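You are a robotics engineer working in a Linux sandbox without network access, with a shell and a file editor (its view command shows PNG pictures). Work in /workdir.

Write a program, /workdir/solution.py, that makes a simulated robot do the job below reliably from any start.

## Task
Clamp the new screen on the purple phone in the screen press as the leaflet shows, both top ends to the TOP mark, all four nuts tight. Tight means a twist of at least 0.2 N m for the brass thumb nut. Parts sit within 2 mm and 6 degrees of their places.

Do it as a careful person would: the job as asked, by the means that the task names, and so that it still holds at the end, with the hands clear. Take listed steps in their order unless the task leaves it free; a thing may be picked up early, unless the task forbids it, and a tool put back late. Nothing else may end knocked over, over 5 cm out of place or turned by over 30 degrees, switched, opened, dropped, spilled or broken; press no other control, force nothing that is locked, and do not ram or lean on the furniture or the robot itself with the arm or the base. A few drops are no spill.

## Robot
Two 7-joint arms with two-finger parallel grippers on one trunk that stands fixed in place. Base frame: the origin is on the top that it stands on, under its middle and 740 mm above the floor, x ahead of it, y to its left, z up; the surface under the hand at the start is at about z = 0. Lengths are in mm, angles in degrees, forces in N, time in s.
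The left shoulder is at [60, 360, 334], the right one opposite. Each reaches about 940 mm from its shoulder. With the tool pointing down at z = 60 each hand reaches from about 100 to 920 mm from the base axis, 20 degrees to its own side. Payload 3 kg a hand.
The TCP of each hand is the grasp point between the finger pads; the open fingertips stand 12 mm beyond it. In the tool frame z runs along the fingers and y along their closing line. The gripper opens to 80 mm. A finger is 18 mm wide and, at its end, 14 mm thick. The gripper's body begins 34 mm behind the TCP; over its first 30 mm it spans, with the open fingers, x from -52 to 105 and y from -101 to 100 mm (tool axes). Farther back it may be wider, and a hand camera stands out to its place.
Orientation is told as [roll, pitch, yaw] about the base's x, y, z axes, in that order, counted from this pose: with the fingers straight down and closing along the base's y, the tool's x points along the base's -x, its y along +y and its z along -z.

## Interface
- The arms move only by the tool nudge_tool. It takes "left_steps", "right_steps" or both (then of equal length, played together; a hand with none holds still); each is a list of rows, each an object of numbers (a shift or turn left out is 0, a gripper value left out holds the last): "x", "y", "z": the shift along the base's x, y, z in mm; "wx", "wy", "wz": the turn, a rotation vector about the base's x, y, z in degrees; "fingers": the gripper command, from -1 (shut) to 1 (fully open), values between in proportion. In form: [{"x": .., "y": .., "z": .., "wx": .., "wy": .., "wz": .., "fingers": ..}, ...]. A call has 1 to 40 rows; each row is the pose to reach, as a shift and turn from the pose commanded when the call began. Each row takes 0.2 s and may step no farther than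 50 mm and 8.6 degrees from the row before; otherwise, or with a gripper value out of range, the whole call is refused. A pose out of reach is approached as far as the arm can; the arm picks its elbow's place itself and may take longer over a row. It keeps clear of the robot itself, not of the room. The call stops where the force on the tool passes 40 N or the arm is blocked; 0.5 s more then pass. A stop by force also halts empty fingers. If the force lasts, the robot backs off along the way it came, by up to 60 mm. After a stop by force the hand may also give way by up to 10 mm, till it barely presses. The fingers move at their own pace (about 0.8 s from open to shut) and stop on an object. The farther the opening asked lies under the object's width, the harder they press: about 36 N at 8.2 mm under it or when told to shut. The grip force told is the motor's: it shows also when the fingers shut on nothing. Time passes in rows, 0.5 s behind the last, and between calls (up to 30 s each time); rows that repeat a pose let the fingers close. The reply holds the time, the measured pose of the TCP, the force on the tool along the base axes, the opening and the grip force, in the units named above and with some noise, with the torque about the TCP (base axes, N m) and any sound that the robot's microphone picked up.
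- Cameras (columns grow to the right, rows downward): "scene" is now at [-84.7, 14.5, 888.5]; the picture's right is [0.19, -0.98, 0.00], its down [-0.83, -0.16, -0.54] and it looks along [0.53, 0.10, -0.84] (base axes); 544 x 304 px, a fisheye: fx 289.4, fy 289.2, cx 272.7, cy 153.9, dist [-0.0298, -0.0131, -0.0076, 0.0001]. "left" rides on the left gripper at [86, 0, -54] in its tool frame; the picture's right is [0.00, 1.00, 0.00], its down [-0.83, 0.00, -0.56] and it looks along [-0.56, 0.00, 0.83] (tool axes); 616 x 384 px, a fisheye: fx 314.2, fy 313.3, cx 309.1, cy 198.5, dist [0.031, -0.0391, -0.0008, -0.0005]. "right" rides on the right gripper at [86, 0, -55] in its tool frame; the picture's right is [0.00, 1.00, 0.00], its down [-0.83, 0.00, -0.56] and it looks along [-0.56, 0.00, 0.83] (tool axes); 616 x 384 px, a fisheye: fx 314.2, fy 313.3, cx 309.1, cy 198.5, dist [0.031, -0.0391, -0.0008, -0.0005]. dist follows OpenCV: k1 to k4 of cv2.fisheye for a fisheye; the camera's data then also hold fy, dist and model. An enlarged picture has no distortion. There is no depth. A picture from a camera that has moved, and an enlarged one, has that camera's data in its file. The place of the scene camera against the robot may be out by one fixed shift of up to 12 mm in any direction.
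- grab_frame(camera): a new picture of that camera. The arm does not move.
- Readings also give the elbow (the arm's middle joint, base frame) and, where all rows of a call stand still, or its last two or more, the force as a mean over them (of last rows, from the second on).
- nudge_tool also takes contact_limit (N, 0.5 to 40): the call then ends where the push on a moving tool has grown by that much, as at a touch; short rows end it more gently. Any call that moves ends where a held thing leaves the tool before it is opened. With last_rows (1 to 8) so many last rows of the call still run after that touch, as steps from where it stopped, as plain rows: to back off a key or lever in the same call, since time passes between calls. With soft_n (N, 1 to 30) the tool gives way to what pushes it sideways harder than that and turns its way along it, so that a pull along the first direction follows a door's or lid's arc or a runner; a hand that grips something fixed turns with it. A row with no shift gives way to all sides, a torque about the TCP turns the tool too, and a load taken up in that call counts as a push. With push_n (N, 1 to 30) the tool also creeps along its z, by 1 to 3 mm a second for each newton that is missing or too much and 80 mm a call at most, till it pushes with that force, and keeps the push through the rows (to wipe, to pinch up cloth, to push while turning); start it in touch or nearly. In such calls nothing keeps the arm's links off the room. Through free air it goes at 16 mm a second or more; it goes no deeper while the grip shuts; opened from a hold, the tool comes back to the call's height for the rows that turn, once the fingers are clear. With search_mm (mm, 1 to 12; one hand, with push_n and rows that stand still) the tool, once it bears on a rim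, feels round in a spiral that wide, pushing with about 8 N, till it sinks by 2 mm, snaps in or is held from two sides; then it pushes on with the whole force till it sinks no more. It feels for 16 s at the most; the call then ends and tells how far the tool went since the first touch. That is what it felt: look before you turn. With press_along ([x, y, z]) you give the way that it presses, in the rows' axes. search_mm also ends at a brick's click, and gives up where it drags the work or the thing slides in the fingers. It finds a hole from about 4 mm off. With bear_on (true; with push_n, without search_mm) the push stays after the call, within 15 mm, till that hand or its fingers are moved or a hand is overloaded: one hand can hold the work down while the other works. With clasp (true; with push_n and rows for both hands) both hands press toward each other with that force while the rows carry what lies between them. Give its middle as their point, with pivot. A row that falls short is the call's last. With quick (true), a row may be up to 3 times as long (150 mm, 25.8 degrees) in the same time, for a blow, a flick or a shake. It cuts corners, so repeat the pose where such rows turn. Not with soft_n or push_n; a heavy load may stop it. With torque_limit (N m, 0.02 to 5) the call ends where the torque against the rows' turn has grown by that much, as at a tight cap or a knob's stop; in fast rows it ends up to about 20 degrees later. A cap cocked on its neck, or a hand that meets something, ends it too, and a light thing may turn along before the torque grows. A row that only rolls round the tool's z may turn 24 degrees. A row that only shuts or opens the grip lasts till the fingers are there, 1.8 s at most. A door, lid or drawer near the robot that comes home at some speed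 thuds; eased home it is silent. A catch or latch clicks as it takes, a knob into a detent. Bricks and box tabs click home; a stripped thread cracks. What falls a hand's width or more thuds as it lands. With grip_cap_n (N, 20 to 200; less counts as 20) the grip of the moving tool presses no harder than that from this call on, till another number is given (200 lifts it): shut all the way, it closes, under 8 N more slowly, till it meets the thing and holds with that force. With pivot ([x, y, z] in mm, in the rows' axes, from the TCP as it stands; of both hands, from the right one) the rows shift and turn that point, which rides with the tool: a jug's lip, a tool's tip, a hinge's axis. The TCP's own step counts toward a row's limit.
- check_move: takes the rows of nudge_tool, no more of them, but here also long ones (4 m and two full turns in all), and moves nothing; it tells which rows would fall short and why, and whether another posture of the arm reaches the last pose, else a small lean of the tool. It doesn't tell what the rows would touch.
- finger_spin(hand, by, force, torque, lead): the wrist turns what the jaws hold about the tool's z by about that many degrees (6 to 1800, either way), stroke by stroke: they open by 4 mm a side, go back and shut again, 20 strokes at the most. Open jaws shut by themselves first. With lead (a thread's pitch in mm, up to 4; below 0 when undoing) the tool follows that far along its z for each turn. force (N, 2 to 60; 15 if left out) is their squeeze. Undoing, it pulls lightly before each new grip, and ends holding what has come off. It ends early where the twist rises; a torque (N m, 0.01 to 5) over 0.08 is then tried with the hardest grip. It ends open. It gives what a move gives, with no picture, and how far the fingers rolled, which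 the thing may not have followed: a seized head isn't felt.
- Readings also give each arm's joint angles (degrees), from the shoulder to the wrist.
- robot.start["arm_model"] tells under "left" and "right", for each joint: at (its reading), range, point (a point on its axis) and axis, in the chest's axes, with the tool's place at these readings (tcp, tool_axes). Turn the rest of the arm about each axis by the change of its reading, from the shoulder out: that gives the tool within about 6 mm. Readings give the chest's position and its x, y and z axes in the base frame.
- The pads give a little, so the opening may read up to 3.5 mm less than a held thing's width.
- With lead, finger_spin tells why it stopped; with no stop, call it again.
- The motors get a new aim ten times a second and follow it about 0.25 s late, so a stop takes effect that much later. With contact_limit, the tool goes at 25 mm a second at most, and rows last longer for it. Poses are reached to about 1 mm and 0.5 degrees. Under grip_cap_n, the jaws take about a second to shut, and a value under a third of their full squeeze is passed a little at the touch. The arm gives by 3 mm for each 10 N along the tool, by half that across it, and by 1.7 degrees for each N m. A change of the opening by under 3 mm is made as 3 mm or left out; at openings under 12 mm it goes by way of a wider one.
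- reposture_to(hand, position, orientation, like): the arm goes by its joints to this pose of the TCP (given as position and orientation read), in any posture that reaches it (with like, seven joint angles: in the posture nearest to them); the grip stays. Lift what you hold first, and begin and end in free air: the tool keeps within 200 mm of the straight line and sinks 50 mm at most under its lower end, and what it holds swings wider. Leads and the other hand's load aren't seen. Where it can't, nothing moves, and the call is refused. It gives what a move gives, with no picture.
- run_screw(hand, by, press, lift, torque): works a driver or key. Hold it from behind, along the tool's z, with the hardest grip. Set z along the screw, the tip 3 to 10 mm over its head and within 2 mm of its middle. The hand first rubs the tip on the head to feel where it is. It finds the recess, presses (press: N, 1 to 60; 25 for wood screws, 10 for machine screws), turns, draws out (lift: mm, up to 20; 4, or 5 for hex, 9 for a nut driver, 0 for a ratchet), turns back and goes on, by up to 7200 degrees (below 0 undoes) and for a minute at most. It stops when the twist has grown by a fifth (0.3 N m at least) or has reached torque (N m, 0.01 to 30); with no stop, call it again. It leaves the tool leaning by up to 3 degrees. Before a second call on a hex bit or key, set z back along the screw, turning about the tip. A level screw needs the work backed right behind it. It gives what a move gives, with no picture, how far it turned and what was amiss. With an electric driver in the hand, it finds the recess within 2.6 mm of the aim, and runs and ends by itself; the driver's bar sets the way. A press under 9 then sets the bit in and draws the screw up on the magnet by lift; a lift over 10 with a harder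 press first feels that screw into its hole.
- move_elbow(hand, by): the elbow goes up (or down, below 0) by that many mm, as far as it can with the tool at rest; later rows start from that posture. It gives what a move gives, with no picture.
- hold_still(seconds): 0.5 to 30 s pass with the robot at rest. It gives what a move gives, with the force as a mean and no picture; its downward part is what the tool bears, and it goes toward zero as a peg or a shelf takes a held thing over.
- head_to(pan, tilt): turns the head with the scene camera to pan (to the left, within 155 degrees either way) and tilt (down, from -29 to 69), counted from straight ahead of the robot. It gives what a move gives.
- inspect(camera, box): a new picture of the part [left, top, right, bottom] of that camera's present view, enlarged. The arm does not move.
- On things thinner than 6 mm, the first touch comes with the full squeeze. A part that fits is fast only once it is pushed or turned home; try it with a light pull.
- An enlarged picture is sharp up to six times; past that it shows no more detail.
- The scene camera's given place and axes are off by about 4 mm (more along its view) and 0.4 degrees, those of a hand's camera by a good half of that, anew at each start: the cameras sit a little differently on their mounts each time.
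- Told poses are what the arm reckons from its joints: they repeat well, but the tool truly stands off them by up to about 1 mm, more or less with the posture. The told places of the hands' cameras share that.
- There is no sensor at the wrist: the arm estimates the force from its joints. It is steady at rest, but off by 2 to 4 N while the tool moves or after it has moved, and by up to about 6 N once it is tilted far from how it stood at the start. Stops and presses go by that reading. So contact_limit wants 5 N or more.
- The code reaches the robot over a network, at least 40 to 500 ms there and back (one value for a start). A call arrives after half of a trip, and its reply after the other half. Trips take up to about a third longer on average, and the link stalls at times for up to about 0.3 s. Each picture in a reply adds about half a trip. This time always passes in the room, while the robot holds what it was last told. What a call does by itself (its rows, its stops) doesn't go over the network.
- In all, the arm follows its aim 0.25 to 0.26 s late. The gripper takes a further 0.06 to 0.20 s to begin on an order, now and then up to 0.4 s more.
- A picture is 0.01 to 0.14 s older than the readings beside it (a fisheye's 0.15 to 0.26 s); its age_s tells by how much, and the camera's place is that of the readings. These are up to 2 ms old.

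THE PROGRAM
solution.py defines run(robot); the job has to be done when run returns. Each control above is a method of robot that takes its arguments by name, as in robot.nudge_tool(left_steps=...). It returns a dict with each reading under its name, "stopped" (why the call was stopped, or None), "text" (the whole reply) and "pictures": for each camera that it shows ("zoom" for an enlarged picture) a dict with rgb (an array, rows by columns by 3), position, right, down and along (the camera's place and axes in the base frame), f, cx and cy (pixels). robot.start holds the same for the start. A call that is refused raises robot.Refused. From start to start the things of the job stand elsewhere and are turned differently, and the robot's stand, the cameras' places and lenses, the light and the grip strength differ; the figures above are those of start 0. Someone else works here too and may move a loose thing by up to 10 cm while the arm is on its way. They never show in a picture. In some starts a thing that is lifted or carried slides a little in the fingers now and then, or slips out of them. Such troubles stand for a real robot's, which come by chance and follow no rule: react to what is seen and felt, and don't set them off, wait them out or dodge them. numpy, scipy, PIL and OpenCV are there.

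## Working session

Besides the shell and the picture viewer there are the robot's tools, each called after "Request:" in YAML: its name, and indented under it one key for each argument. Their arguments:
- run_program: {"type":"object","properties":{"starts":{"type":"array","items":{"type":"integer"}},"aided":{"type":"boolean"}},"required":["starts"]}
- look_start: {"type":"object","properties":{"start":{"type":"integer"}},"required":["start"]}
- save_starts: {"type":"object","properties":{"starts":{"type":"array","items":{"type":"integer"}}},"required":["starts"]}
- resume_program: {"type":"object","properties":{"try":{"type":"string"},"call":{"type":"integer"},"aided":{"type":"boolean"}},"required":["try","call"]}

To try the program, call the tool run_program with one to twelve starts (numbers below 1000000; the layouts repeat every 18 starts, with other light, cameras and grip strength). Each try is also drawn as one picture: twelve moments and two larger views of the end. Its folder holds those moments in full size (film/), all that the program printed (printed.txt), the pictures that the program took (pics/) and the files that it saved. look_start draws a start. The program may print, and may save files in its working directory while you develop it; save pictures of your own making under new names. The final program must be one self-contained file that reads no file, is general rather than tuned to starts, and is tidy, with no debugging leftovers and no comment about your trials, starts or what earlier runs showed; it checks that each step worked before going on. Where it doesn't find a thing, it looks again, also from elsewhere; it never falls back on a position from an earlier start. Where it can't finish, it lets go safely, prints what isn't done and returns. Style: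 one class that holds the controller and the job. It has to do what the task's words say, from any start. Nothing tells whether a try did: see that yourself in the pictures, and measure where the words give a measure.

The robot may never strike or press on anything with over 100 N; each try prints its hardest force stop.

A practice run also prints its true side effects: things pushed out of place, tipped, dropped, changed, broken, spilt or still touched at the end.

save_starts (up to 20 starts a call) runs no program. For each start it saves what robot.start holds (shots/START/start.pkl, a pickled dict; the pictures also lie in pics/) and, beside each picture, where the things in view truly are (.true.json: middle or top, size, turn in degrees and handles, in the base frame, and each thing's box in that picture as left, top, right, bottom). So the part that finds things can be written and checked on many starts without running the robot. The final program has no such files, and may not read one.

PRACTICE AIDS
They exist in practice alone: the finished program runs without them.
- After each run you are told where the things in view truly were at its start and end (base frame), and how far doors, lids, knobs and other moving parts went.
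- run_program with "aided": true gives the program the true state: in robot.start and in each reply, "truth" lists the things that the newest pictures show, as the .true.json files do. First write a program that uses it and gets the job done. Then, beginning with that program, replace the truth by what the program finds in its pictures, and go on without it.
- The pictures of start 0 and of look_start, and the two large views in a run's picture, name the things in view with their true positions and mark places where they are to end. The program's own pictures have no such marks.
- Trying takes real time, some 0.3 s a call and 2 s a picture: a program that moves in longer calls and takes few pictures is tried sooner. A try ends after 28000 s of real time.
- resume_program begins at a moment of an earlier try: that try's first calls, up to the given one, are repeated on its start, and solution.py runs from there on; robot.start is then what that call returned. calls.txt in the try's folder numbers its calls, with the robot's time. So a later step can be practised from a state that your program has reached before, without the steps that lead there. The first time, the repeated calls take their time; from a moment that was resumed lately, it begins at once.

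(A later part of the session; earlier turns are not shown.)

```bash
cd /workdir && sed -n 1,420p job.py
```

```text
from vis import *
# ------------------------------------------------------------------------------------ hands and arms

HANDS = {'left': 1, 'right': -1}
DOWN = turn(y=180)
TIP = 12.3  # the fingertips stand this far beyond the TCP
ELBOW_SPAN = -465, 415  # the range of y in which an elbow is clear of what stands beside the table
STRETCH = 20  # the most rows that are played between two looks at the elbow
AT_EASE = [0, -20, 0, 150, 0, 50, 0]  # the joint angles of an arm that points straight ahead and down


def tool_pose(place, yaw=0., pitch=0., roll=0.):
    return shift(*place) @ turn(z=yaw) @ turn(y=pitch) @ turn(x=roll) @ DOWN


def raised(pose, by):
    return moved(pose, UP * by)


def raised_solid(solid, by):
    return raised(solid[0], by), *solid[1:]


def backed(pose, by):
    return pose @ shift(z=-by)


def grip_width(kind, grasp):
    return SIZE[kind][2 if abs(grasp[2, 1]) > 0.7 else 1]


def yaw_and_lean(pose):
    lean = unit(np.cross(-UP, pose[:3, 2])) * angle(-UP, pose[:3, 2])
    return heading(-(turn(*-lean) @ pose)[:3, 0]), lean


def make_arm(start, hand):
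    """An arm as it stands at the joint angles 'at': a point and the axis of each joint, and the tool's pose."""
    model, chest = start['arm_model'][hand], shift(*start['chest position'])
    return SimpleNamespace(at=np.array(model['at']), range=np.array(model['range']), points=apply(chest, model['point']),
                           axes=unit(model['axis']), tool=chest @ pose_of(model['tcp'], model['tool_axes']))


def arm_joints(arm, angles):
    """The points and axes of the joints, and the tool's pose, at other joint angles."""
    pose, points, axes = np.eye(4), [], []
    for point, axis, change in zip(arm.points, arm.axes, angles - arm.at):
        points.append(apply(pose, point))
        axes.append(pose[:3, :3] @ axis)
        pose = pose @ shift(*point) @ turn(*axis * change) @ shift(*-point)
    return np.array(points), np.array(axes), pose @ arm.tool


def tracked(arm, angles, goal, swing=0):
    """The joint angles at a pose nearby, reached by their least turns; swing turns them further, round the resting tool."""
    for idle_turn in (swing, 0, 0)[:2 + bool(swing)]:
        points, axes, tool = arm_joints(arm, angles)
        rates = np.c_[np.cross(axes, place_of(tool) - points) / 300, axes].T
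        miss = np.r_[np.degrees(place_of(goal) - place_of(tool)) / 300, rotation_between(tool, goal)]
        idle = np.linalg.svd(rates)[2][-1]
        angles = (angles + rates.T @ np.linalg.solve(rates @ rates.T + 1e-4 * np.eye(6), miss)
                  + idle_turn * idle * np.sign(np.linalg.det(np.r_[rates, [idle]])))
    return angles


def arm_room(arm, angles):
    """How far a posture is from the walls, the post and the table, from the joints' ends and from being wound up."""
    shoulder, elbow, wrist = arm_joints(arm, angles)[0][[1, 3, 4]]
    swivel = angle(*np.cross(wrist - shoulder, [UP, elbow - shoulder]))
    beyond = np.abs(angles - arm.range.mean(1)) - np.ptp(arm.range, axis=1) / 2
    return min(elbow[1] - ELBOW_SPAN[0], ELBOW_SPAN[1] - elbow[1], distance(POST, elbow) - 85, wrist[2] - 135,
               12 - 2 * beyond.max(), 75 - swivel, *80 - np.abs(angles[[2, 4]]))


def postures(arm, angles, poses, least_room, swing=0):
    """The joint angles at each of the poses in turn, for as long as the arm has room."""
    course = itertools.accumulate(poses, lambda last, pose: tracked(arm, last, pose, swing), initial=angles)
    return list(itertools.takewhile(lambda posture: arm_room(arm, posture) > least_room, course))[1:]


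@functools.cache
def hand_balls(opening):
    """The hand as small balls (x, y, z, radius) in the tool frame."""
    balls = [grid(np.linspace(-9, 9, 5), side * (opening / 2 + np.linspace(0, np.interp(z, (-22, -6), (26, 14)), 4)), [z], 2 * (z < -6))
             for side in (-1, 1) for z in (TIP, 7, 2, -3, -9, -15, -22, -29)]
    balls += [grid(np.linspace(-20, 20, 5), np.linspace(-96, 96, 21), [-39], 5),
              grid((-22, 22), np.linspace(-92, 92, 11), (-60, -90), 10),
              grid((-47, -36), (-11, 0, 11), (-45, -60, -75), 5)]
    balls += [grid([x], (-14, 0, 14), [z], 6) for x, z in ((92, -53), (98, -60), (104, -68), (92, -75), (80, -60), (60, -75))]
    balls += [grid([x * np.cos(a)], [x * np.sin(a)], [z], 25) for a in np.arange(12) * np.pi / 6
              for x, z in ((65, -125), (30, -170), (45, -215), (30, -260))]
    return np.concatenate(balls)


def finger_solids(pose, opening):
    return [box((-9, 9), side * (opening / 2 + np.array([0.5, out])), zs, 0, pose)
            for side in (-1, 1) for out, zs in ((14, (-6, TIP)), (24, (-34, -6)))]


def crowding(gap):
    """What a narrow gap adds to the cost of a plan."""
    return np.interp(gap, (0, 1.4, 3, 8), (4, 1, 0.3, 0)) if gap > 0.4 else np.inf


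def overhang(kind, grasp, pose):
    """How far the fingertips reach below a part that they hold in a pose."""
    return height_span(kind, pose)[0] - min(apply(pose @ grasp, (x, 0, TIP))[2] for x in (-9, 9))


# ------------------------------------------------------------------------------------------- the job

# The steps of the leaflet: each part, and the seat of its middle in the press's frame.
STEPS = ([('phone', shift(z=4)), ('screen', shift(z=9)), ('pad', shift(z=15))]
         + [('sleeve', shift(x, y, PLATE_TOP + 11)) for x, y in STUDS]
         + [('bar', shift(x, 0, PLATE_TOP + 27) @ turn(z=90)) for x in (38, -38)]
         + [('washer', shift(x, y, PLATE_TOP + 33.5)) for x, y in STUDS]
         + [('nut', shift(x, y, PLATE_TOP + 42.5)) for x, y in STUDS])
# How high over a part's underside the fingertips may end, the best first.
TIP_HEIGHT = {'phone': (1.5,), 'screen': (-0.8, 0.5), 'pad': (2, 5, 7.5), 'sleeve': (11, 15), 'bar': (2, 5, 7.5),
              'washer': (-1, 0.8), 'nut': (3, 7, 10.5)}
# The pitches of the tool, and its places along the part, with which a part can be put in its seat.
DIRECT_GRASPS = {'phone': ((0, 12, -12), (0, 12, -12, 21, -21)), 'screen': ((0,), (0, 12, -12, 21, -21)),
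                 'pad': ((0, 15, -15, 30), (0, 20, -20)), 'sleeve': ((0, 15, -15, 30), (0,)), 'nut': ((0,), (0,)),
                 'bar': ((0, 15, -15, 30, -30), (0, 20, -20, 38, -38)), 'washer': ((0, 12, -12, 18, -18, 25, -25), (0,))}
PARKED = {'left': tool_pose((370, 365, 630)), 'right': tool_pose((370, -360, 660))}
THIN = ('screen', 'washer')  # where these lie on a bare top, the fingertips feel down to it
NUT_GRIP = 8.5  # the height of the TCP over the middle of a nut that it turns
JAW_GAP = 3.5  # between each open finger and the part
TABLE_TOP = box((-300, 900), (-900, 900), (-200, 0))
TABLE = (290, 0), (350, 560)  # the middle and the half sizes of the area that is searched
SPOTS = [np.array([x, y, 10]) for y in (-420, -250, -80, 80, 250, 420) for x in (200, 410)]  # where the hands search
TRAVEL_FLOOR = 34  # no loose part stands higher
TRIES = 20


def hover(plan):
    """The two poses through which a hand comes in to take a part, and the lift that clears the part's neighbours."""
    pose = plan.part.pose @ plan.grasp
    lift = max(height_span(plan.part.kind, plan.part.pose)[1] + 6, TRAVEL_FLOOR) + TIP + 3 - pose[2, 3]
    return backed(pose, lift / -pose[2, 2] + 8), backed(pose, lift), lift


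class ScreenClamping:
    """Steers the two arms and does the job. A step that fails raises RuntimeError and is tried again."""

    def __init__(self, robot):
        self.robot, self.reading = robot, dict(robot.start)
        self.lens = {name: make_camera(picture) for name, picture in robot.start['pictures'].items()}
        self.aim = {hand: self.tool(hand) for hand in HANDS}  # the commanded poses, from which rows are counted
        self.mount = {hand: inverse(self.tool(hand)) @ self.lens[hand].pose for hand in HANDS}
        self.arms = {hand: make_arm(robot.start, hand) for hand in HANDS}
        self.shoulder = {hand: arm.points[1] for hand, arm in self.arms.items()}
        self.mount_error = {hand: np.eye(4) for hand in HANDS}
        self.scene_error = np.eye(4)
        self.press = self.mat = self.leaflet = None  # the mat's frame is that of the press as first seen
        self.press_seen_by = {}
        self.parts, self.ribs = [], []
        self.laid_out = {}  # where a kind of part has lain on its ribs
        self.dragged = []  # the ways in which the part that is wanted has been drawn so far
        self.snags = []  # where the fingertips have met something that is not known otherwise
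        self.barred = {hand: [] for hand in HANDS}  # poses that the arm has turned out not to reach
        self.hand = None  # the hand at work; the other one is parked
        self.held = self.grasp = None  # the part in it, and the tool's pose in that part's frame
        self.press_lost = False
        self.troubles = 0  # how often the present step has gone wrong; each time its part is looked at from another side
        self.unsure = False  # whether a part may have come to lie in its seat unseen

    # -------------------------------------------------------------------------------------- controls

    def call(self, control, **arguments):
        reply = getattr(self.robot, control)(**arguments)
        self.reading.update(reply)
        return reply

    def tool(self, hand=None):
        hand = hand or self.hand
        roll, pitch, yaw = self.reading[hand + '_orientation']
        return tool_pose(self.reading[hand + '_position'], yaw, pitch, roll)

    def opening(self):
        return self.reading[self.hand + '_grip_width']

    def joints(self):
        return np.array(self.reading[self.hand + '_joint angles'])

    def rows(self, poses, **extra):
        start, rotation, rows = self.aim[self.hand], np.zeros(3), []
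        for pose in poses:
            short = rotation_between(start, pose)
            rotation = min((short, short - 360 * unit(short)), key=lambda way: np.linalg.norm(way - rotation))
            step = map(float, (*place_of(pose) - place_of(start), *rotation))
            rows.append(dict(zip(('x', 'y', 'z', 'wx', 'wy', 'wz'), step), **extra))
        return {self.hand + '_steps': rows}

    def follow(self, poses, opening=None, **options):
        """Moves the tool through the poses; returns why it was stopped, if it was."""
        fingers = {} if opening is None else {'fingers': min(opening / 40 - 1, 1.)}
        stopped = self.call('nudge_tool', **self.rows(poses, **fingers), **options)['stopped']
        way = [self.aim[self.hand], *poses]
        self.aim[self.hand] = self.tool() if stopped else poses[-1]
        if stopped and "row's line" in stopped:
            line_of_rows = [moved(a, share * (b - a)[:3, 3]) for a, b in zip(way, poses) for share in np.linspace(0, 1, 20)]
            self.aim[self.hand] = min(line_of_rows, key=lambda pose: np.linalg.norm((pose - self.tool())[:3, 3]))
        return stopped

    def set_fingers(self, opening, **options):
        return self.follow([self.aim[self.hand]], opening, **options)

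    def zoom(self, name, place, radius):
        """An enlarged picture round a place."""
        lens = self.lens[name] if name == 'scene' else posed(self.lens[name], self.tool(name) @ self.mount[name])
        size = np.array(lens.image.shape[1::-1])
        half = min(radius * lens.focus[0] / np.linalg.norm(place - place_of(lens.pose)), size[1] / 2)
        middle = np.clip(project(lens, place), half, size - half)
        camera = make_camera(self.call('inspect', camera=name, box=[int(v) for v in (*middle - half, *middle + half)])['pictures']['zoom'])
        return posed(camera, self.scene_error @ camera.pose if name == 'scene' else camera.pose @ self.mount_error[name])

    # ---------------------------------------------------------------------------- the room, as known

    def floor_at(self, place):
        return MAT_TOP if distance(mat_solid(self.mat), np.r_[place[:2], 1.5]) < 0 else 0

    def underside(self, part):
        return max(height_span(part.kind, part.pose)[0], self.floor_at(place_of(part.pose)))

    def things(self, without=None):
        """The solids that stand on the table, apart from the robot."""
        solids = [] if self.leaflet is None else [leaflet_solid(self.leaflet)]
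        if self.press is not None:
            solids += press_solids(self.press)
        return solids + [part_solid(part.kind, part.pose) for part in self.parts if part is not without and part is not self.held]

    def obstacles(self, without=None):
        solids = self.things(without) + self.ribs + self.snags + ROBOT_FEET + ROBOT_UPRIGHTS + [TABLE_TOP]
        return solids if self.mat is None else solids + [mat_solid(self.mat), *peg_solids(self.mat)]

    def seated_solids(self, but_colour=None):
        return [part_solid(part.kind, part.pose) for part in self.parts if part.seated and COLOUR[part.kind] != but_colour]

    def supports(self, kind):
        """The solids that a part may have come to lie on."""
        others = [part_solid(part.kind, part.pose) for part in self.parts if part.seated or part.kind != kind and part.pose[2, 2] > 0.99]
        return press_solids(self.press) + others + self.ribs + [mat_solid(self.mat), *peg_solids(self.mat)]

    def at_press(self, part, within):
        return distance(press_solids(self.press)[0], place_of(part.pose) * (1, 1, 0)) < within

    def floors(self, kind, near, place):
        """The heights on which a part at a place may rest; from afar its ribs cannot be told from the mat."""
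        heights = {RIB_TOP} if kind in RIBS else set()
        if near or not heights:
            heights.add(self.floor_at(place))
        for solid in press_solids(self.press)[:1] + self.seated_solids():
            if distance(solid, np.r_[place[:2], solid[0][2, 3]]) < 20:
                heights.add(round(top_of(solid), 1))
        return sorted(heights)

    # --------------------------------------------------------------------------------------- motion

    def arm_bearing(self, hand, pose):
        """The direction in which the arm points, and the yaw of the tool counted on from the middle of the wrist's range."""
        bearing = heading(apply(pose, (0, 0, -207)) - self.shoulder[hand])
        middle = bearing - 45 * HANDS[hand]
        return bearing, middle, wrap(yaw_and_lean(pose)[0] - middle)

    def arm_shape(self, hand, pose):
        """With the elbow up: how far the wrist is from the shoulder, how far the upper arm leans forward and the forearm rolls."""
        plane = turn(z=self.arm_bearing(hand, pose)[0])
        outward = np.cross(np.cross(pose[:3, 2], plane[:3, 0]), pose[:3, 2])
        wrist = apply(pose, (0, 0, -207)) - 88 * unit(outward) - self.shoulder[hand]
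        span = np.clip(np.linalg.norm(wrist), 70, 719)
        upper, fore = np.degrees(np.arccos(np.clip((span ** 2 + np.array([-47600, 47600])) / span / (653, 786), -1, 1)))
        down, aside, _ = pose[:3, 2] @ (plane @ turn(y=angle(wrist, UP) + fore + 12.1))[:3, :3]
        return span, angle(wrist, UP) - upper - 14.6, heading((down - 0.1, abs(aside)))

    def strain(self, hand, pose, turning=False):
        """How near its limits the arm is in a pose: 0 at ease, 1 and over beyond them."""
        (bearing, _, twist), (span, lean, roll) = self.arm_bearing(hand, pose), self.arm_shape(hand, pose)
        beside = np.linalg.norm((apply(pose, (0, 0, -250)) - self.shoulder[hand] * (1, -1, 1))[:2])  # from the other shoulder
        fold = 30 if turning else 60 if hand == 'left' else 110  # a tightly folded arm does not turn a nut on the spot
        strains = [(abs(twist) - 100) / 55, (span - 640) / 76, (300 - span) / fold, (235 - beside) / 60, (roll - 40) / 35]
        if hand == 'left':  # its elbow swings out toward the wall where the upper arm leans back
            strains.append(316 * np.sin(np.radians(lean)) * np.sin(np.radians(bearing)) / 45)
        return max(0, *strains)

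    def between(self, start, goal, step=40, twist=8):
        """The poses on the straight way, turning as the wrist's range allows."""
        ends = [np.r_[place_of(pose), sum(self.arm_bearing(self.hand, pose)[1:]), yaw_and_lean(pose)[1]] for pose in (start, goal)]
        way = ends[1] - ends[0]
        count = int(max(np.linalg.norm(way[:3]) / step, np.hypot(way[3], np.linalg.norm(way[4:]) * 1.1) / twist)) + 1
        return [shift(*p[:3]) @ turn(*p[4:]) @ turn(z=p[3]) @ DOWN for p in np.linspace(*ends, count + 1)[1:]]

    def moving_balls(self):
        """The hand with what it holds, or with the room that it takes in opening."""
        load = part_balls(self.held.kind, inverse(self.grasp)) if self.held else hand_balls(80)
        return np.concatenate([hand_balls(round(self.opening())), load])

    def next_stretch(self, angles, start, poses):
        """The postures through which the elbow should swing at the start, and those at the next poses while it has room."""
        arm, free = self.arms[self.hand], clearance([start], self.moving_balls(), self.obstacles()) > 7
        least, swings, best = min(0 if free else -15, arm_room(arm, angles) - 1), [[]], ([], [])
        for way in (-25, 25) * int(free):
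            swing = postures(arm, angles, [start] * 8, least, way)
            swings += [swing[:count + 1] for count in range(len(swing))]
        for swing in sorted(swings, key=lambda swing: abs([angles, *swing][-1][2]) + 35 * bool(swing)):
            if len(best[1]) < len(poses[:STRETCH]):
                best = max(best, (swing, postures(arm, [angles, *swing][-1], poses[:STRETCH], least)), key=lambda way: len(way[1]))
        return best

    def in_reach(self, poses):
        """Whether the arm can follow the poses, with room for its elbow."""
        angles, done = self.joints(), 0
        while done < len(poses):
            _, ahead = self.next_stretch(angles, [self.aim[self.hand], *poses][done], poses[done:])
            if not ahead:
                return False
            angles, done = ahead[-1], done + len(ahead)
        picked = [poses[i] for i in np.unique(np.linspace(0, len(poses) - 1, 40).round().astype(int))]
        return self.hand + ' hand would fall short' not in self.robot.check_move(**self.rows(picked))

    def routes(self, goal):
        """Ways to the goal that keep clear of everything known, the simplest first."""
        start, balls = self.aim[self.hand], self.moving_balls()
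        solids = self.obstacles() + [raised_solid(TABLE_TOP, TRAVEL_FLOOR)]
        hub = np.array([390, -40 * HANDS[self.hand], 160])
        stops = [start, raised(start, max(130 - start[2, 3], 1)), moved(start, hub - place_of(start)),
                 moved(goal, hub - place_of(goal)), raised(goal, max(130 - goal[2, 3], 1)), goal]
        tight = min(8, *[clearance([pose], balls, solids) - 1 for pose in (start, goal)])
        limit = max(1, self.strain(self.hand, start) + 0.05)

        @functools.cache
        def gap(i, j):
            """The least gap on a leg, away from the ends of the way, where it may be tight."""
            poses = self.between(stops[i], stops[j], 15, 6)
            if max(self.strain(self.hand, pose) for pose in poses) >= limit or clearance(poses, balls, solids) < tight:
                return -np.inf
            inner = [pose for pose in poses if all(np.linalg.norm(place_of(pose - end)) > 30 for end in (start, goal))]
            return clearance(inner, balls, solids) if inner and tight < 8 else 8

        for roomy, count in itertools.product((True, False), range(5)):
            for vias in itertools.combinations(range(1, 5), count):
                legs = list(zip((0, *vias), (*vias, 5)))
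                if all(gap(*leg) >= tight for leg in legs) and all(gap(*leg) >= 8 for leg in legs) == roomy:
                    yield [pose for i, j in legs for pose in self.between(stops[i], stops[j])]

    def repose(self, pose, posture):
        """Takes the arm by its joints to a pose, in the posture nearest to the one given."""
        orientation = Rotation.from_matrix((pose @ DOWN)[:3, :3]).as_euler('xyz', degrees=True)
        if self.call('reposture_to', hand=self.hand, position=place_of(pose).tolist(), orientation=orientation.tolist(),
                     like=list(map(float, posture)))['stopped']:
            raise RuntimeError('the %s arm does not change its posture' % self.hand)
        self.aim[self.hand] = pose

    def mind_elbow(self, poses=()):
        """Swings the elbow up, or to where it has room for the poses; returns how many of them may be played from there."""
        pose, arm = self.aim[self.hand], self.arms[self.hand]
        swing, ahead = self.next_stretch(self.joints(), pose, poses or [pose])
        with contextlib.suppress(self.robot.Refused):
            for posture in swing:
                self.repose(pose, posture)
        return len(postures(arm, self.joints(), poses[:len(ahead)], min(-15, arm_room(arm, self.joints()) - 1)))

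    def play(self, poses, opening=None):
        left = list(poses)
        while left:
            count = self.mind_elbow(left) if len(poses) > 4 else len(poses)
            if not count:
                raise RuntimeError('the %s elbow has no room' % self.hand)
            stopped = self.follow(left[:count] + left[-1:] * 2 * (count >= len(left)), opening)
            del left[:count]
            if stopped:
                raise RuntimeError('a move was ' + stopped)
        lag = place_of(self.tool()) - place_of(poses[-1])
        if np.linalg.norm(lag) > 6:
            raise RuntimeError('the arm fell short')
        if len(poses) > 3:  # after a longer free move the tool stands close to its aim, so the record of that is set right
            self.aim[self.hand] = moved(poses[-1], 0.4 * lag, 0.4 * rotation_between(poses[-1], self.tool()))

    def try_travel(self, goal, opening=None, then=()):
        """Goes to the goal and on through further poses, if there is a way; returns whether there was."""
        self.mind_elbow()
        for poses in itertools.islice(self.routes(goal), 4):
            if self.in_reach([*poses, *then]):
                self.play([*poses, *then], opening)
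                return True
        return False

    def travel(self, goal, opening=None, then=(), bound_for=None):
        """Goes to the goal and on; where there is no way, the pose that the hand is bound for is barred."""
        if not self.try_travel(goal, opening, then):
            self.barred[self.hand] += [] if bound_for is None else [bound_for]
            raise RuntimeError('there is no free way for the %s hand' % self.hand)

    def glide(self, goal, step=20):
        self.play(self.between(self.aim[self.hand], goal, step))

    def feel_down(self, goal, step=2., force=8):
        """Goes slowly to the goal, unless something is touched; returns the height that is left."""
        poses = self.between(self.aim[self.hand], goal, step)
        for first in range(0, len(poses), 40):
            if self.follow(poses[first:first + 40], contact_limit=force):
                break
        return self.tool()[2, 3] - goal[2, 3]

    def gate(self):
        """The pose through which the hand leaves and enters its parking place."""
        return tool_pose((460, self.shoulder[self.hand][1], 270))

    def park(self):
        if self.hand:
            self.travel(self.gate())
            self.glide(PARKED[self.hand], 45)
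            self.mind_elbow()
            self.hand = None

    def use(self, hand):
        if hand != self.hand:
            self.park()
            self.hand = hand
            self.glide(self.gate(), 45)
```

```bash
cd /workdir && sed -n 420,800p job.py
```

```text
            self.glide(self.gate(), 45)

    # --------------------------------------------------------------------------------------- seeing

    def overview(self, pan):
        """Pictures of the whole table from the head."""
        self.park()
        self.call('head_to', pan=pan, tilt=66)
        self.lens['scene'] = make_camera(self.call('grab_frame', camera='scene')['pictures']['scene'])
        return [self.zoom('scene', np.array([290, y, 0]), 275) for y in (0, 260, -260)]

    def get_bearings(self):
        """Finds the press, the leaflet and the parts."""
        for self.hand in sorted(HANDS, key=lambda hand: -abs(self.tool(hand)[1, 3])):
            self.park()
        for pan in (0, 15, -15):
            cameras = self.overview(pan)
            found = [hit for camera in cameras for hit in detect(camera, 'press', *TABLE)]
            leaflet, score = locate(self.lens['scene'], 'leaflet', [shift(500) @ turn(z=yaw) for yaw in range(-12, 13, 3)],
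                                    220, (20, 20, 1, .5, .5, 5))
            if found and score > SEEN:
                break
        else:
            raise RuntimeError('the press or the leaflet is not to be seen')
        seen = levelled(max(found, key=lambda hit: hit[1])[0])
        self.leaflet, self.press = leaflet, seen
        self.calibrate('right')
        self.press = self.mat = self.press_seen_by['right']
        self.scene_error = self.press @ inverse(seen @ turn(z=180 * (self.press[:3, 0] @ seen[:3, 0] < 0)))
        cameras = [posed(camera, self.scene_error @ camera.pose) for camera in cameras]
        leaflet = moved(self.scene_error @ leaflet, -UP * self.scene_error[2, 3])
        self.leaflet = fit(cameras, 'leaflet', leaflet, 8, (20, 20, .5, .3, .3, 5))[0]
        for camera in cameras:
            self.take_stock(camera, *TABLE)
        return True

    def calibrate(self, hand):
        """Looks at the press from three sides, to measure it and how the hand's camera really sits."""
        self.use(hand)
        cameras, presses = [], []
        above = tool_pose(place_of(self.press) + (0, 0, 125))
        middle = self.arm_bearing(hand, above)[1]
        for twists in ((-85, -60, -40), (0, 15, -15), (85, 60, 40)):
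            if not any(self.try_travel(moved(above, rotation=UP * (middle + twist)), 80) for twist in twists):
                continue
            camera = self.zoom(hand, place_of(self.press), 115)
            guesses = [shift(*self.press[:2, 3], BED_TOP + z) @ turn(z=heading(self.press[:3, 0]) + yaw)
                       for z in (-5, 0, 5) for yaw in (-2, 0, 2)]
            press, score = locate(camera, 'press', guesses, 25, (10, 10, 10, 2, 2, 3), self.seated_solids())
            if score > SEEN:
                cameras.append(camera)
                presses.append(press)
        if len(cameras) < 2:
            raise RuntimeError('the %s hand does not see the press' % hand)
        error, press = hand_eye(cameras, presses, self.seated_solids())
        if not self.press_seen_by:
            press = press @ max((np.eye(4), turn(z=180)), key=lambda way: sum(map(lettering, cameras, presses @ way)))
        self.mount_error[hand], self.press_seen_by[hand] = error, press

    def use_calibrated(self, hand):
        if hand not in self.press_seen_by:
            self.calibrate(hand)
        self.use(hand)

    def occluders(self, near):
        fingers = finger_solids(self.tool(), self.opening()) if near else []
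        return [leaflet_solid(self.leaflet), *ROBOT_FEET, *press_solids(self.press), *self.seated_solids(), *fingers]

    def take_stock(self, camera, centre, half):
        """Brings the list of loose parts up to date from a picture; returns those that it shows."""
        near = place_of(camera.pose)[2] < 500
        occluders = self.occluders(near)
        for kind in ('phone', 'screen', 'pad', 'bar', 'nut', 'sleeve', 'washer'):
            if not self.wanted(kind):
                continue
            floors = functools.partial(self.floors, kind, near)
            bed = [box((-59, 59), (-26, 26), (-1, 0), 0, self.press)] * (kind in ('screen', 'washer'))
            carriers = press_solids(self.press)[:1] + self.seated_solids(COLOUR[kind]) * int(near)
            hits = detect(camera, kind, centre, half, floors, occluders + bed, carriers)
            for part in self.loose(kind) if near else ():
                place = place_of(part.pose)
                if in_view(camera, place, occluders):
                    part.score *= 0.7
                    if all(np.linalg.norm(place - place_of(pose)) > 4 or score < SURE for pose, score in hits):
                        hits.append(locate(camera, kind, [part.pose], 10, NEAR, occluders))
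                        hits.append(find_part(camera, kind, place, 10, heading(part.pose[:3, 0]) + YAWS, floors(place), occluders))
            for pose, score in sorted(hits, key=lambda hit: hit[1]):
                if score > (SURE if near else SEEN):
                    self.note(kind, pose, score, camera)
            occluders += [part_solid(kind, part.pose) for part in self.loose(kind) if kind not in ROUND or part.camera is camera]
        return [part for part in self.parts if part.camera is camera]

    def note(self, kind, pose, score, camera):
        """Enters a sighting in the list of parts, which keeps the surest of each kind."""
        near = place_of(camera.pose)[2] < 500
        pose, floors = in_order(camera, kind, pose, near), self.floors(kind, near, place_of(pose))
        pose = at_rest(camera, kind, pose, floors, self.supports(kind)) if near else on_floor(camera, kind, pose, floors, 25)
        twins = [part for part in self.parts if part.kind == kind and np.linalg.norm((part.pose - pose)[:2, 3]) < 13]
        if any(twin.seated or twin.score > score and not near for twin in twins):
            return
        for twin in twins:
            self.forget(twin)
        self.parts.append(SimpleNamespace(kind=kind, pose=pose, score=score + 0.1 * near, seated=False, camera=camera))
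        for part in sorted(self.loose(kind), key=lambda part: -part.score)[self.wanted(kind):]:
            self.forget(part)
        if near and pose[2, 3] < RIB_TOP:  # no rib can be where a part lies that low
            self.ribs = [rib for rib in self.ribs if distance(rib, place_of(pose)) > 4]
        if near and kind in RIBS and abs(height_span(kind, pose)[0] - RIB_TOP) < 0.1:
            (places, x, y), foot = RIBS[kind], moved(self.mat, (*(pose - self.mat)[:2, 3], -BED_TOP))
            self.laid_out[kind] = pose
            ribs = [box((along - x, along + x), (-y, y), (0, RIB_TOP), 0, foot) for along in places]
            self.ribs = [old for old in self.ribs if all(np.linalg.norm((old[0] - new[0])[:2, 3]) > 15 for new in ribs)] + ribs

    def wanted(self, kind):
        return sum(step[0] == kind for step in STEPS) - sum(part.kind == kind and part.seated for part in self.parts)

    def loose(self, kind):
        return [part for part in self.parts if part.kind == kind and not part.seated and part is not self.held]

    def forget(self, part):
        self.parts = [other for other in self.parts if other is not part]

    def viewpoints(self, hand, place, height, like=None):
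        """Poses from which a hand's camera looks at a place, the easiest and clearest first."""
        found, spots = [], place + circle(8, 2, 6)[:, 0]
        around = [solid for solid in self.things() if 1 < distance(solid, place) < 90]
        for yaw, (pitch, roll) in itertools.product(range(0, 360, 15), ((0, 0), (20, 0), (-20, 0), (0, 20), (0, -20), (40, 0))):
            pose = tool_pose(place, yaw, pitch, roll) @ shift(z=-height)
            strain = self.strain(hand, pose)
            if strain < 1:
                away = 0 if like is None else np.linalg.norm(rotation_between(like, pose)) / 90
                blocked = hidden(spots, place_of(pose @ self.mount[hand]), around).mean()
                found.append((strain ** 2 + away + np.hypot(pitch, roll) / 30 + 4 * blocked, pose))
        balls, solids = hand_balls(80), self.obstacles()
        return (pose for _, pose in sorted(found, key=lambda item: item[0]) if clearance([pose], balls, solids) > 8)

    def look_at(self, place, height, radius, like=None):
        """A picture of a place by the hand at work."""
        for pose in itertools.islice(self.viewpoints(self.hand, place, height, like), 0, 24, 3):
            if self.try_travel(pose, 80):
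                return self.zoom(self.hand, place, radius)
        raise RuntimeError('the %s hand finds no place to look from' % self.hand)

    def examine(self, part, like):
        """Looks closely at a loose part and its neighbours; returns the part as it lies now."""
        place, (height, radius) = place_of(part.pose), (95, 60) if part.kind in ROUND else (120, 90)
        camera = self.look_at(place, height, radius, moved(like, rotation=UP * 100 * self.troubles))
        for other in sorted(self.take_stock(camera, place, 1.3 * radius), key=lambda other: np.linalg.norm(place_of(other.pose) - place)):
            if other.kind == part.kind and np.linalg.norm(place_of(other.pose) - place) < 25:
                return other
        self.forget(part)
        self.look_around(place)
        raise RuntimeError('the %s is not where it was' % part.kind)

    def look_around(self, place):
        self.take_stock(self.look_at(place, 190, 150, self.tool()), place, 190)

    def easier_hand(self, place, turning=False):
        return min(HANDS, key=lambda hand: min(self.strain(hand, tool_pose(place, yaw), turning) for yaw in range(0, 360, 45))
                   + 0.3 * (hand != self.hand))

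    def search(self, kind):
        """Looks for a kind of part from the head, and then from the hands, spot by spot."""
        for part in self.parts:
            part.score *= 0.8
        for pan in (0, -25, 25):
            for camera in self.overview(pan):
                self.take_stock(camera, *TABLE)
            if self.loose(kind):
                return
        self.use_calibrated(self.easier_hand(place_of(self.press) + 100 * UP))
        self.look_for(kind, place_of(self.press), np.arange(0, 180, 6))
        for place in SPOTS:
            if not self.loose(kind):
                self.use_calibrated(self.easier_hand(place + 100 * UP))
                with contextlib.suppress(RuntimeError):
                    self.look_around(place)
        if not self.loose(kind):
            raise RuntimeError('no %s is to be found' % kind)

    # ------------------------------------------------------------------------------------- planning

    def room_for(self, kind, grasp, pose, solids):
        """The least gap that the hand has at a part, coming in open, shutting on it or lifting it."""
        tool, width = pose @ grasp, grip_width(kind, grasp)
        poses = [tool, raised(tool, 15), raised(tool, 40)] + [backed(tool, by) for by in (15, 40) if tool[2, 2] > -0.99]
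        pads = grid(np.linspace(-9, 9, 5), (2 - width / 2, width / 2 - 2), [TIP], -0.5)
        return clearance(poses, hand_balls(width + 2 * JAW_GAP), solids) if clearance([tool], pads, solids) > 0.4 else 0

    def is_barred(self, hand, pose):
        marks = (0, 0, -250), (0, 100, -50)
        return any(np.abs(apply(pose, marks) - apply(other, marks)).max() < 12 for other in self.barred[hand])

    def plans(self, part, options, direct=False, hands=HANDS):
        """The options (cost, grasp, where the part may be put) that a hand has room and reach for, the cheapest first."""
        solids, queue, order = self.obstacles(part), [], itertools.count()

        def offer(cost, check, *choice):
            if cost < np.inf:
                heapq.heappush(queue, (cost, next(order), check, choice))

        def effort(hand, pose, lift, turning=False):
            strain = max(self.strain(hand, pose, turning), self.strain(hand, raised(pose, lift)))
            return strain ** 2 if strain < 1 else np.inf

        def check_pick(cost, hand, grasp, targets):
            if self.held or not self.is_barred(hand, part.pose @ grasp):
                gap = 15 if self.held else self.room_for(part.kind, grasp, part.pose, solids)
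                offer(cost + crowding(gap), choose_targets, hand, grasp, targets)

        def choose_targets(cost, hand, grasp, targets):
            for target in targets:
                twist = angle(target[:3, :3] @ grasp[:3, 0], part.pose[:3, :3] @ grasp[:3, 0])
                offer(cost + effort(hand, target @ grasp, 70, direct and part.kind == 'nut') + twist / 2000, check_put, hand, grasp, target)

        def check_put(cost, hand, grasp, target):
            gap = self.room_for(part.kind, grasp, raised(target, max(overhang(part.kind, grasp, target) + 0.5, 1.5)), solids)
            offer(cost + crowding(gap), None, hand, grasp, target)

        for hand, (cost, grasp, targets) in itertools.product(hands, options):
            change = 0.4 * (hand != self.hand) + 0.4 * (hand not in self.press_seen_by)
            offer(cost + change + (0 if self.held else effort(hand, part.pose @ grasp, 45)), check_pick, hand, grasp, targets)
        while queue:
            cost, _, check, choice = heapq.heappop(queue)
            if check:
                check(cost, *choice)
                continue
            hand, grasp, target = choice
            if not self.is_barred(hand, target @ grasp) and (self.held or not self.is_barred(hand, part.pose @ grasp)):
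                yield SimpleNamespace(cost=cost, part=part, hand=hand, grasp=grasp, target=target, direct=direct)

    def grasps(self, kind, pitches, offsets, on_edge=False):
        """(cost, grasp) for the ways to take a part from its upper side."""
        height = SIZE[kind][1 if on_edge else 2]
        tips = (height - 7,) if on_edge else TIP_HEIGHT[kind]
        for (rank, tip), yaw, pitch, along in itertools.product(
                enumerate(tips), range(0, 360, 15 if kind in ROUND else 180), pitches, offsets):
            corner = 9 * np.sin(np.radians(abs(pitch))) * (kind != 'washer' or rank > 0)  # beside a rib it may hang lower
            z = tip - height / 2 + TIP * np.cos(np.radians(pitch)) + corner
            yield 0.8 * rank + abs(pitch) / 15 + abs(along) / 30, tool_pose((along, 0, z), yaw, pitch)

    def side_grasps(self, part):
        """(cost, grasp) for the ways to take a round part that does not stand upright, with the jaws level."""
        pose, floor = part.pose, self.underside(part)
        for spin, pitch, tip in itertools.product(range(0, 360, 30 if pose[2, 2] < -0.98 else 180), range(-50, 51, 4), (1.2, 3.5, 6.5)):
            tool = tool_pose(place_of(pose), heading(pose[:3, 1]) - 90 + spin, pitch)
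            depth = (floor + tip + 9 * abs(tool[2, 0]) - pose[2, 3]) / -tool[2, 2] + TIP
            if depth < TIP - 2:
                yield abs(pitch) / 60 + tip - 1.2, inverse(pose) @ backed(tool, max(depth, 3))

    def direct_plans(self, part, seat):
        """Plans by which the part goes straight to its seat."""
        kind, grasps = part.kind, []
        step = 30 if kind in ROUND else 360 if kind in MARKINGS else 180
        targets = [self.press @ seat @ turn(z=yaw) for yaw in range(0, 360, step)]
        if part.pose[2, 2] > 0.7:
            grasps = self.grasps(kind, *DIRECT_GRASPS[kind])
        elif kind == 'nut':
            grasps = [(cost + 5 + 3 * grasp[2, 2], grasp) for cost, grasp in self.side_grasps(part) if grasp[2, 2] < -0.25]
        return self.plans(part, [(cost, grasp, targets) for cost, grasp in grasps], True)

    def free_places(self, part, lean):
        """Poses in which a part may be set down in the open, leaning so (a turn in its own frame)."""
        solids = self.things(part) + self.ribs + peg_solids(self.mat) + ROBOT_FEET
        spots = apply(self.mat, list(itertools.product(range(-300, 301, 15), range(-180, 166, 15), [6 - BED_TOP])))
        room = np.min([distance(solid, spots) for solid in solids], 0)
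        merit = np.minimum(room, 55) - 0.08 * np.linalg.norm(spots - (380, 0, 0), axis=1)
        edge, poses, used = distance(mat_solid(self.mat @ shift(z=5)), spots * (1, 1, 0) + UP * 6.5), [], []
        merit[(room < SIZE[part.kind][1] / 2 + 10) | (edge > 0) & (edge < SIZE[part.kind][1] / 2 + 10)] = -np.inf
        for spot in spots[np.argsort(-merit)[:np.isfinite(merit).sum()]]:
            if len(used) < 6 and all(np.linalg.norm(spot - other) > 70 for other in used):
                floor = self.floor_at(spot)
                for yaw in range(0, 360, 30):
                    pose = shift(*spot[:2], floor - height_span(part.kind, lean)[0]) @ turn(z=yaw) @ lean
                    balls = part_balls(part.kind, pose)
                    inside = distance(mat_solid(self.mat), balls[:, :3] * (1, 1, 0) + UP * 1.5) < 0
                    if (inside == (floor > 0)).all() and clearance([np.eye(4)], balls, solids) > 8:
                        poses.append(pose)
                        used += [spot] * (not used or used[-1] is not spot)
        return poses

    def resting_places(self, part):
        """Poses in which a part may be laid flat and taken up again; a phone or a screen goes back on its ribs."""
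        kind, solids, home = part.kind, self.obstacles(part), self.laid_out.get(part.kind)
        plain = [grasp for cost, grasp in self.grasps(kind, (0,), (0,)) if cost < 1][::2]
        places = [home] if kind in MARKINGS and home is not None else []
        places = [home for home in places if clearance([home], part_balls(kind, np.eye(4)), self.things(part)) > 5]
        return [pose for pose in places + self.free_places(part, np.eye(4))
                if any(self.room_for(kind, grasp, pose, solids) > 0.4 for grasp in plain)]

    def tilting_options(self, part, lean, spots, offsets=(0,)):
        """(cost, grasp, targets) for the ways to take a round part by its side and set it down at the spots."""
        for (cost, grasp), offset in itertools.product(self.side_grasps(part), offsets) if spots else ():
            grasp = shift(z=offset) @ grasp
            spin = min((turn(z=way - heading(grasp[:3, 1])) for way in (90, -90)), key=lambda spin: (spots[0] @ spin @ grasp)[2, 2])
            if self.room_for(part.kind, grasp, spots[0] @ spin, [raised_solid(TABLE_TOP, -1.5)]) > 0:
                yield cost + lean / 10 + abs(offset) / 8, grasp, np.array(spots) @ spin

    def round_options(self, part):
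        """Ways to set down a round part that does not stand upright: nearer to upright, or else as it lies in a handier place."""
        kind, pose, solids = part.kind, part.pose, self.obstacles(part)
        tilt, floor = angle(pose[:3, 2], UP), self.underside(part)
        rests = [(90, 1)] if tilt > 130 else [(0, 1), (180, -1)] if kind == 'sleeve' else [(0, 1)]
        leans = (0, 5, 10, 15) if tilt > 130 else (0, 20, 35, 50) if kind == 'washer' else (0, 7, 14, 20)
        options = [option for (rest, way), lean in itertools.product(rests, leans)
                   for option in self.tilting_options(part, lean, self.free_places(part, turn(y=rest + way * lean)))]
        righting = [grasp for _, grasp, _ in sorted(options, key=lambda option: option[0])[:8]]

        def handy(spot):
            return any(min(self.strain(hand, spot @ grasp) for hand in HANDS) < 0.7 and self.room_for(kind, grasp, spot, solids) > 3
                       for grasp in righting)

        spots = [spot for spot in self.free_places(part, turn(y=tilt)) if np.linalg.norm((spot - pose)[:2, 3]) > 30]
        spots = list(filter(handy, spots)) or spots
        options += [(cost + 5, *rest) for cost, *rest in self.tilting_options(part, 0, spots, (0, 4, -4) if kind == 'sleeve' else (0,))]
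        if kind == 'sleeve':  # by its ends
            for way, pitch, aside in itertools.product((90, 270), (0, 15, -15, 30), (0, 4, -4)):
                tool = tool_pose((*pose[:2, 3], floor + 1.5 + TIP + 9 * abs(np.sin(np.radians(pitch)))), heading(pose[:3, 2]) + way, pitch)
                options.append((5 + abs(pitch) / 30 + abs(aside) / 8, inverse(pose) @ tool @ shift(x=aside), spots))
        return options

    def staging_plans(self, part):
        """Plans by which a part that lies badly is set down in the open, so that it comes to rest as it should."""
        kind, pose, options = part.kind, part.pose, []
        offsets = (0,) if kind in ROUND else (0, 22, -22, 44, -44) + (58, -58) * (kind == 'bar')
        if kind in ROUND and pose[2, 2] < 0.9:
            options = self.round_options(part)
        elif kind in ('bar', 'pad') and pose[2, 2] < 0.7:
            side = turn(x=90 * np.sign(pose[2, 1]))
            for roll in (34, 31):
                targets = [target for way in (1, -1) for target in self.free_places(part, side @ turn(x=way * roll))]
                options += [(cost + 34 - roll, inverse(side) @ grasp, targets)
                            for cost, grasp in self.grasps(kind, (0, 15, -15, 30), offsets, True)]
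        if pose[2, 2] > 0.7:
            targets = self.resting_places(part)
            options += [(cost, grasp, targets) for cost, grasp in self.grasps(kind, (0, 15, -15, 30, -30, 42, -42), offsets)]
        return self.plans(part, [(cost + 5, grasp, targets) for cost, grasp, targets in options])

    def plans_for(self, part, seat):
        yield from self.direct_plans(part, seat)
        yield from self.staging_plans(part)

    def feasible(self, plan):
        """Asks the robot whether the arm at work reaches the poses of a plan, and bars one that it does not."""
        pick, put = plan.part.pose @ plan.grasp, plan.target @ plan.grasp
        for pose, above in [(pick, hover(plan)[0])] * (not self.held) + [(put, raised(put, 70))]:
            down_and_up = self.between(above, pose, 25) + self.between(pose, raised(pose, 50), 25)
            if not any(self.in_reach(way + down_and_up) for way in itertools.islice(self.routes(above), 2)):
                self.barred[plan.hand].append(pose)
                return False
        return True

    # ------------------------------------------------------------------------------------- handling

    def sight_again(self, part):
        """Checks from just above a part that it still lies there, and measures it from both pictures."""
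        kind, free = part.kind, 0.02 if part.kind in ROUND else 1.5
        camera = self.zoom(self.hand, place_of(part.pose), 0.6 * SIZE[kind][0] + 20)
        hiding = finger_solids(self.tool(), self.opening()) + self.things(part)
        pose, _ = fit([part.camera, camera], kind, part.pose, 3.5, (3, 3, 3, free, free, free), hiding)
        if fit([camera], kind, pose, 1.5, (1, 1, .3, .1, .1, .3), hiding)[1] < 0.45:
            raise RuntimeError('the %s has moved' % kind)
        part.pose = at_rest(part.camera, kind, pose, self.floors(kind, True, place_of(pose)), self.supports(kind))
        return part.pose

    def pick(self, plan):
        part, (above, near, top) = plan.part, hover(plan)
        self.travel(above, grip_width(part.kind, plan.grasp) + 2 * JAW_GAP, [near], part.pose @ plan.grasp)
        pose = self.sight_again(part) @ plan.grasp
        overlap = height_span(part.kind, part.pose)[1] - apply(pose, (0, 0, TIP))[2]
        deeper = 1.5 * (part.kind in THIN and clearance([backed(pose, -1.5)], hand_balls(round(self.opening())), self.supports(part.kind)) < -0.3)
        if self.feel_down(backed(pose, -deeper), 2) - deeper > max(2, overlap - 8.5):
            self.snags += [box((-7, 7), side * (self.opening() / 2 + np.array([3, 12])), (TIP, TIP + 2), 0, self.tool()) for side in (-1, 1)]
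            raise RuntimeError('a finger met something beside the ' + part.kind)
        self.snags, self.dragged = [], []
        for _ in range(3):  # fingertips that rub on the mat may be stopped on their way
            if not self.set_fingers(0, grip_cap_n=22 if part.kind in ('screen', 'pad') else 200):
                break
        self.held, self.grasp = part, inverse(part.pose) @ self.tool()
        self.check_grip()
        over_studs = BED_TOP + STUD_TOP + 8 - height_span(part.kind, part.pose)[0]
```

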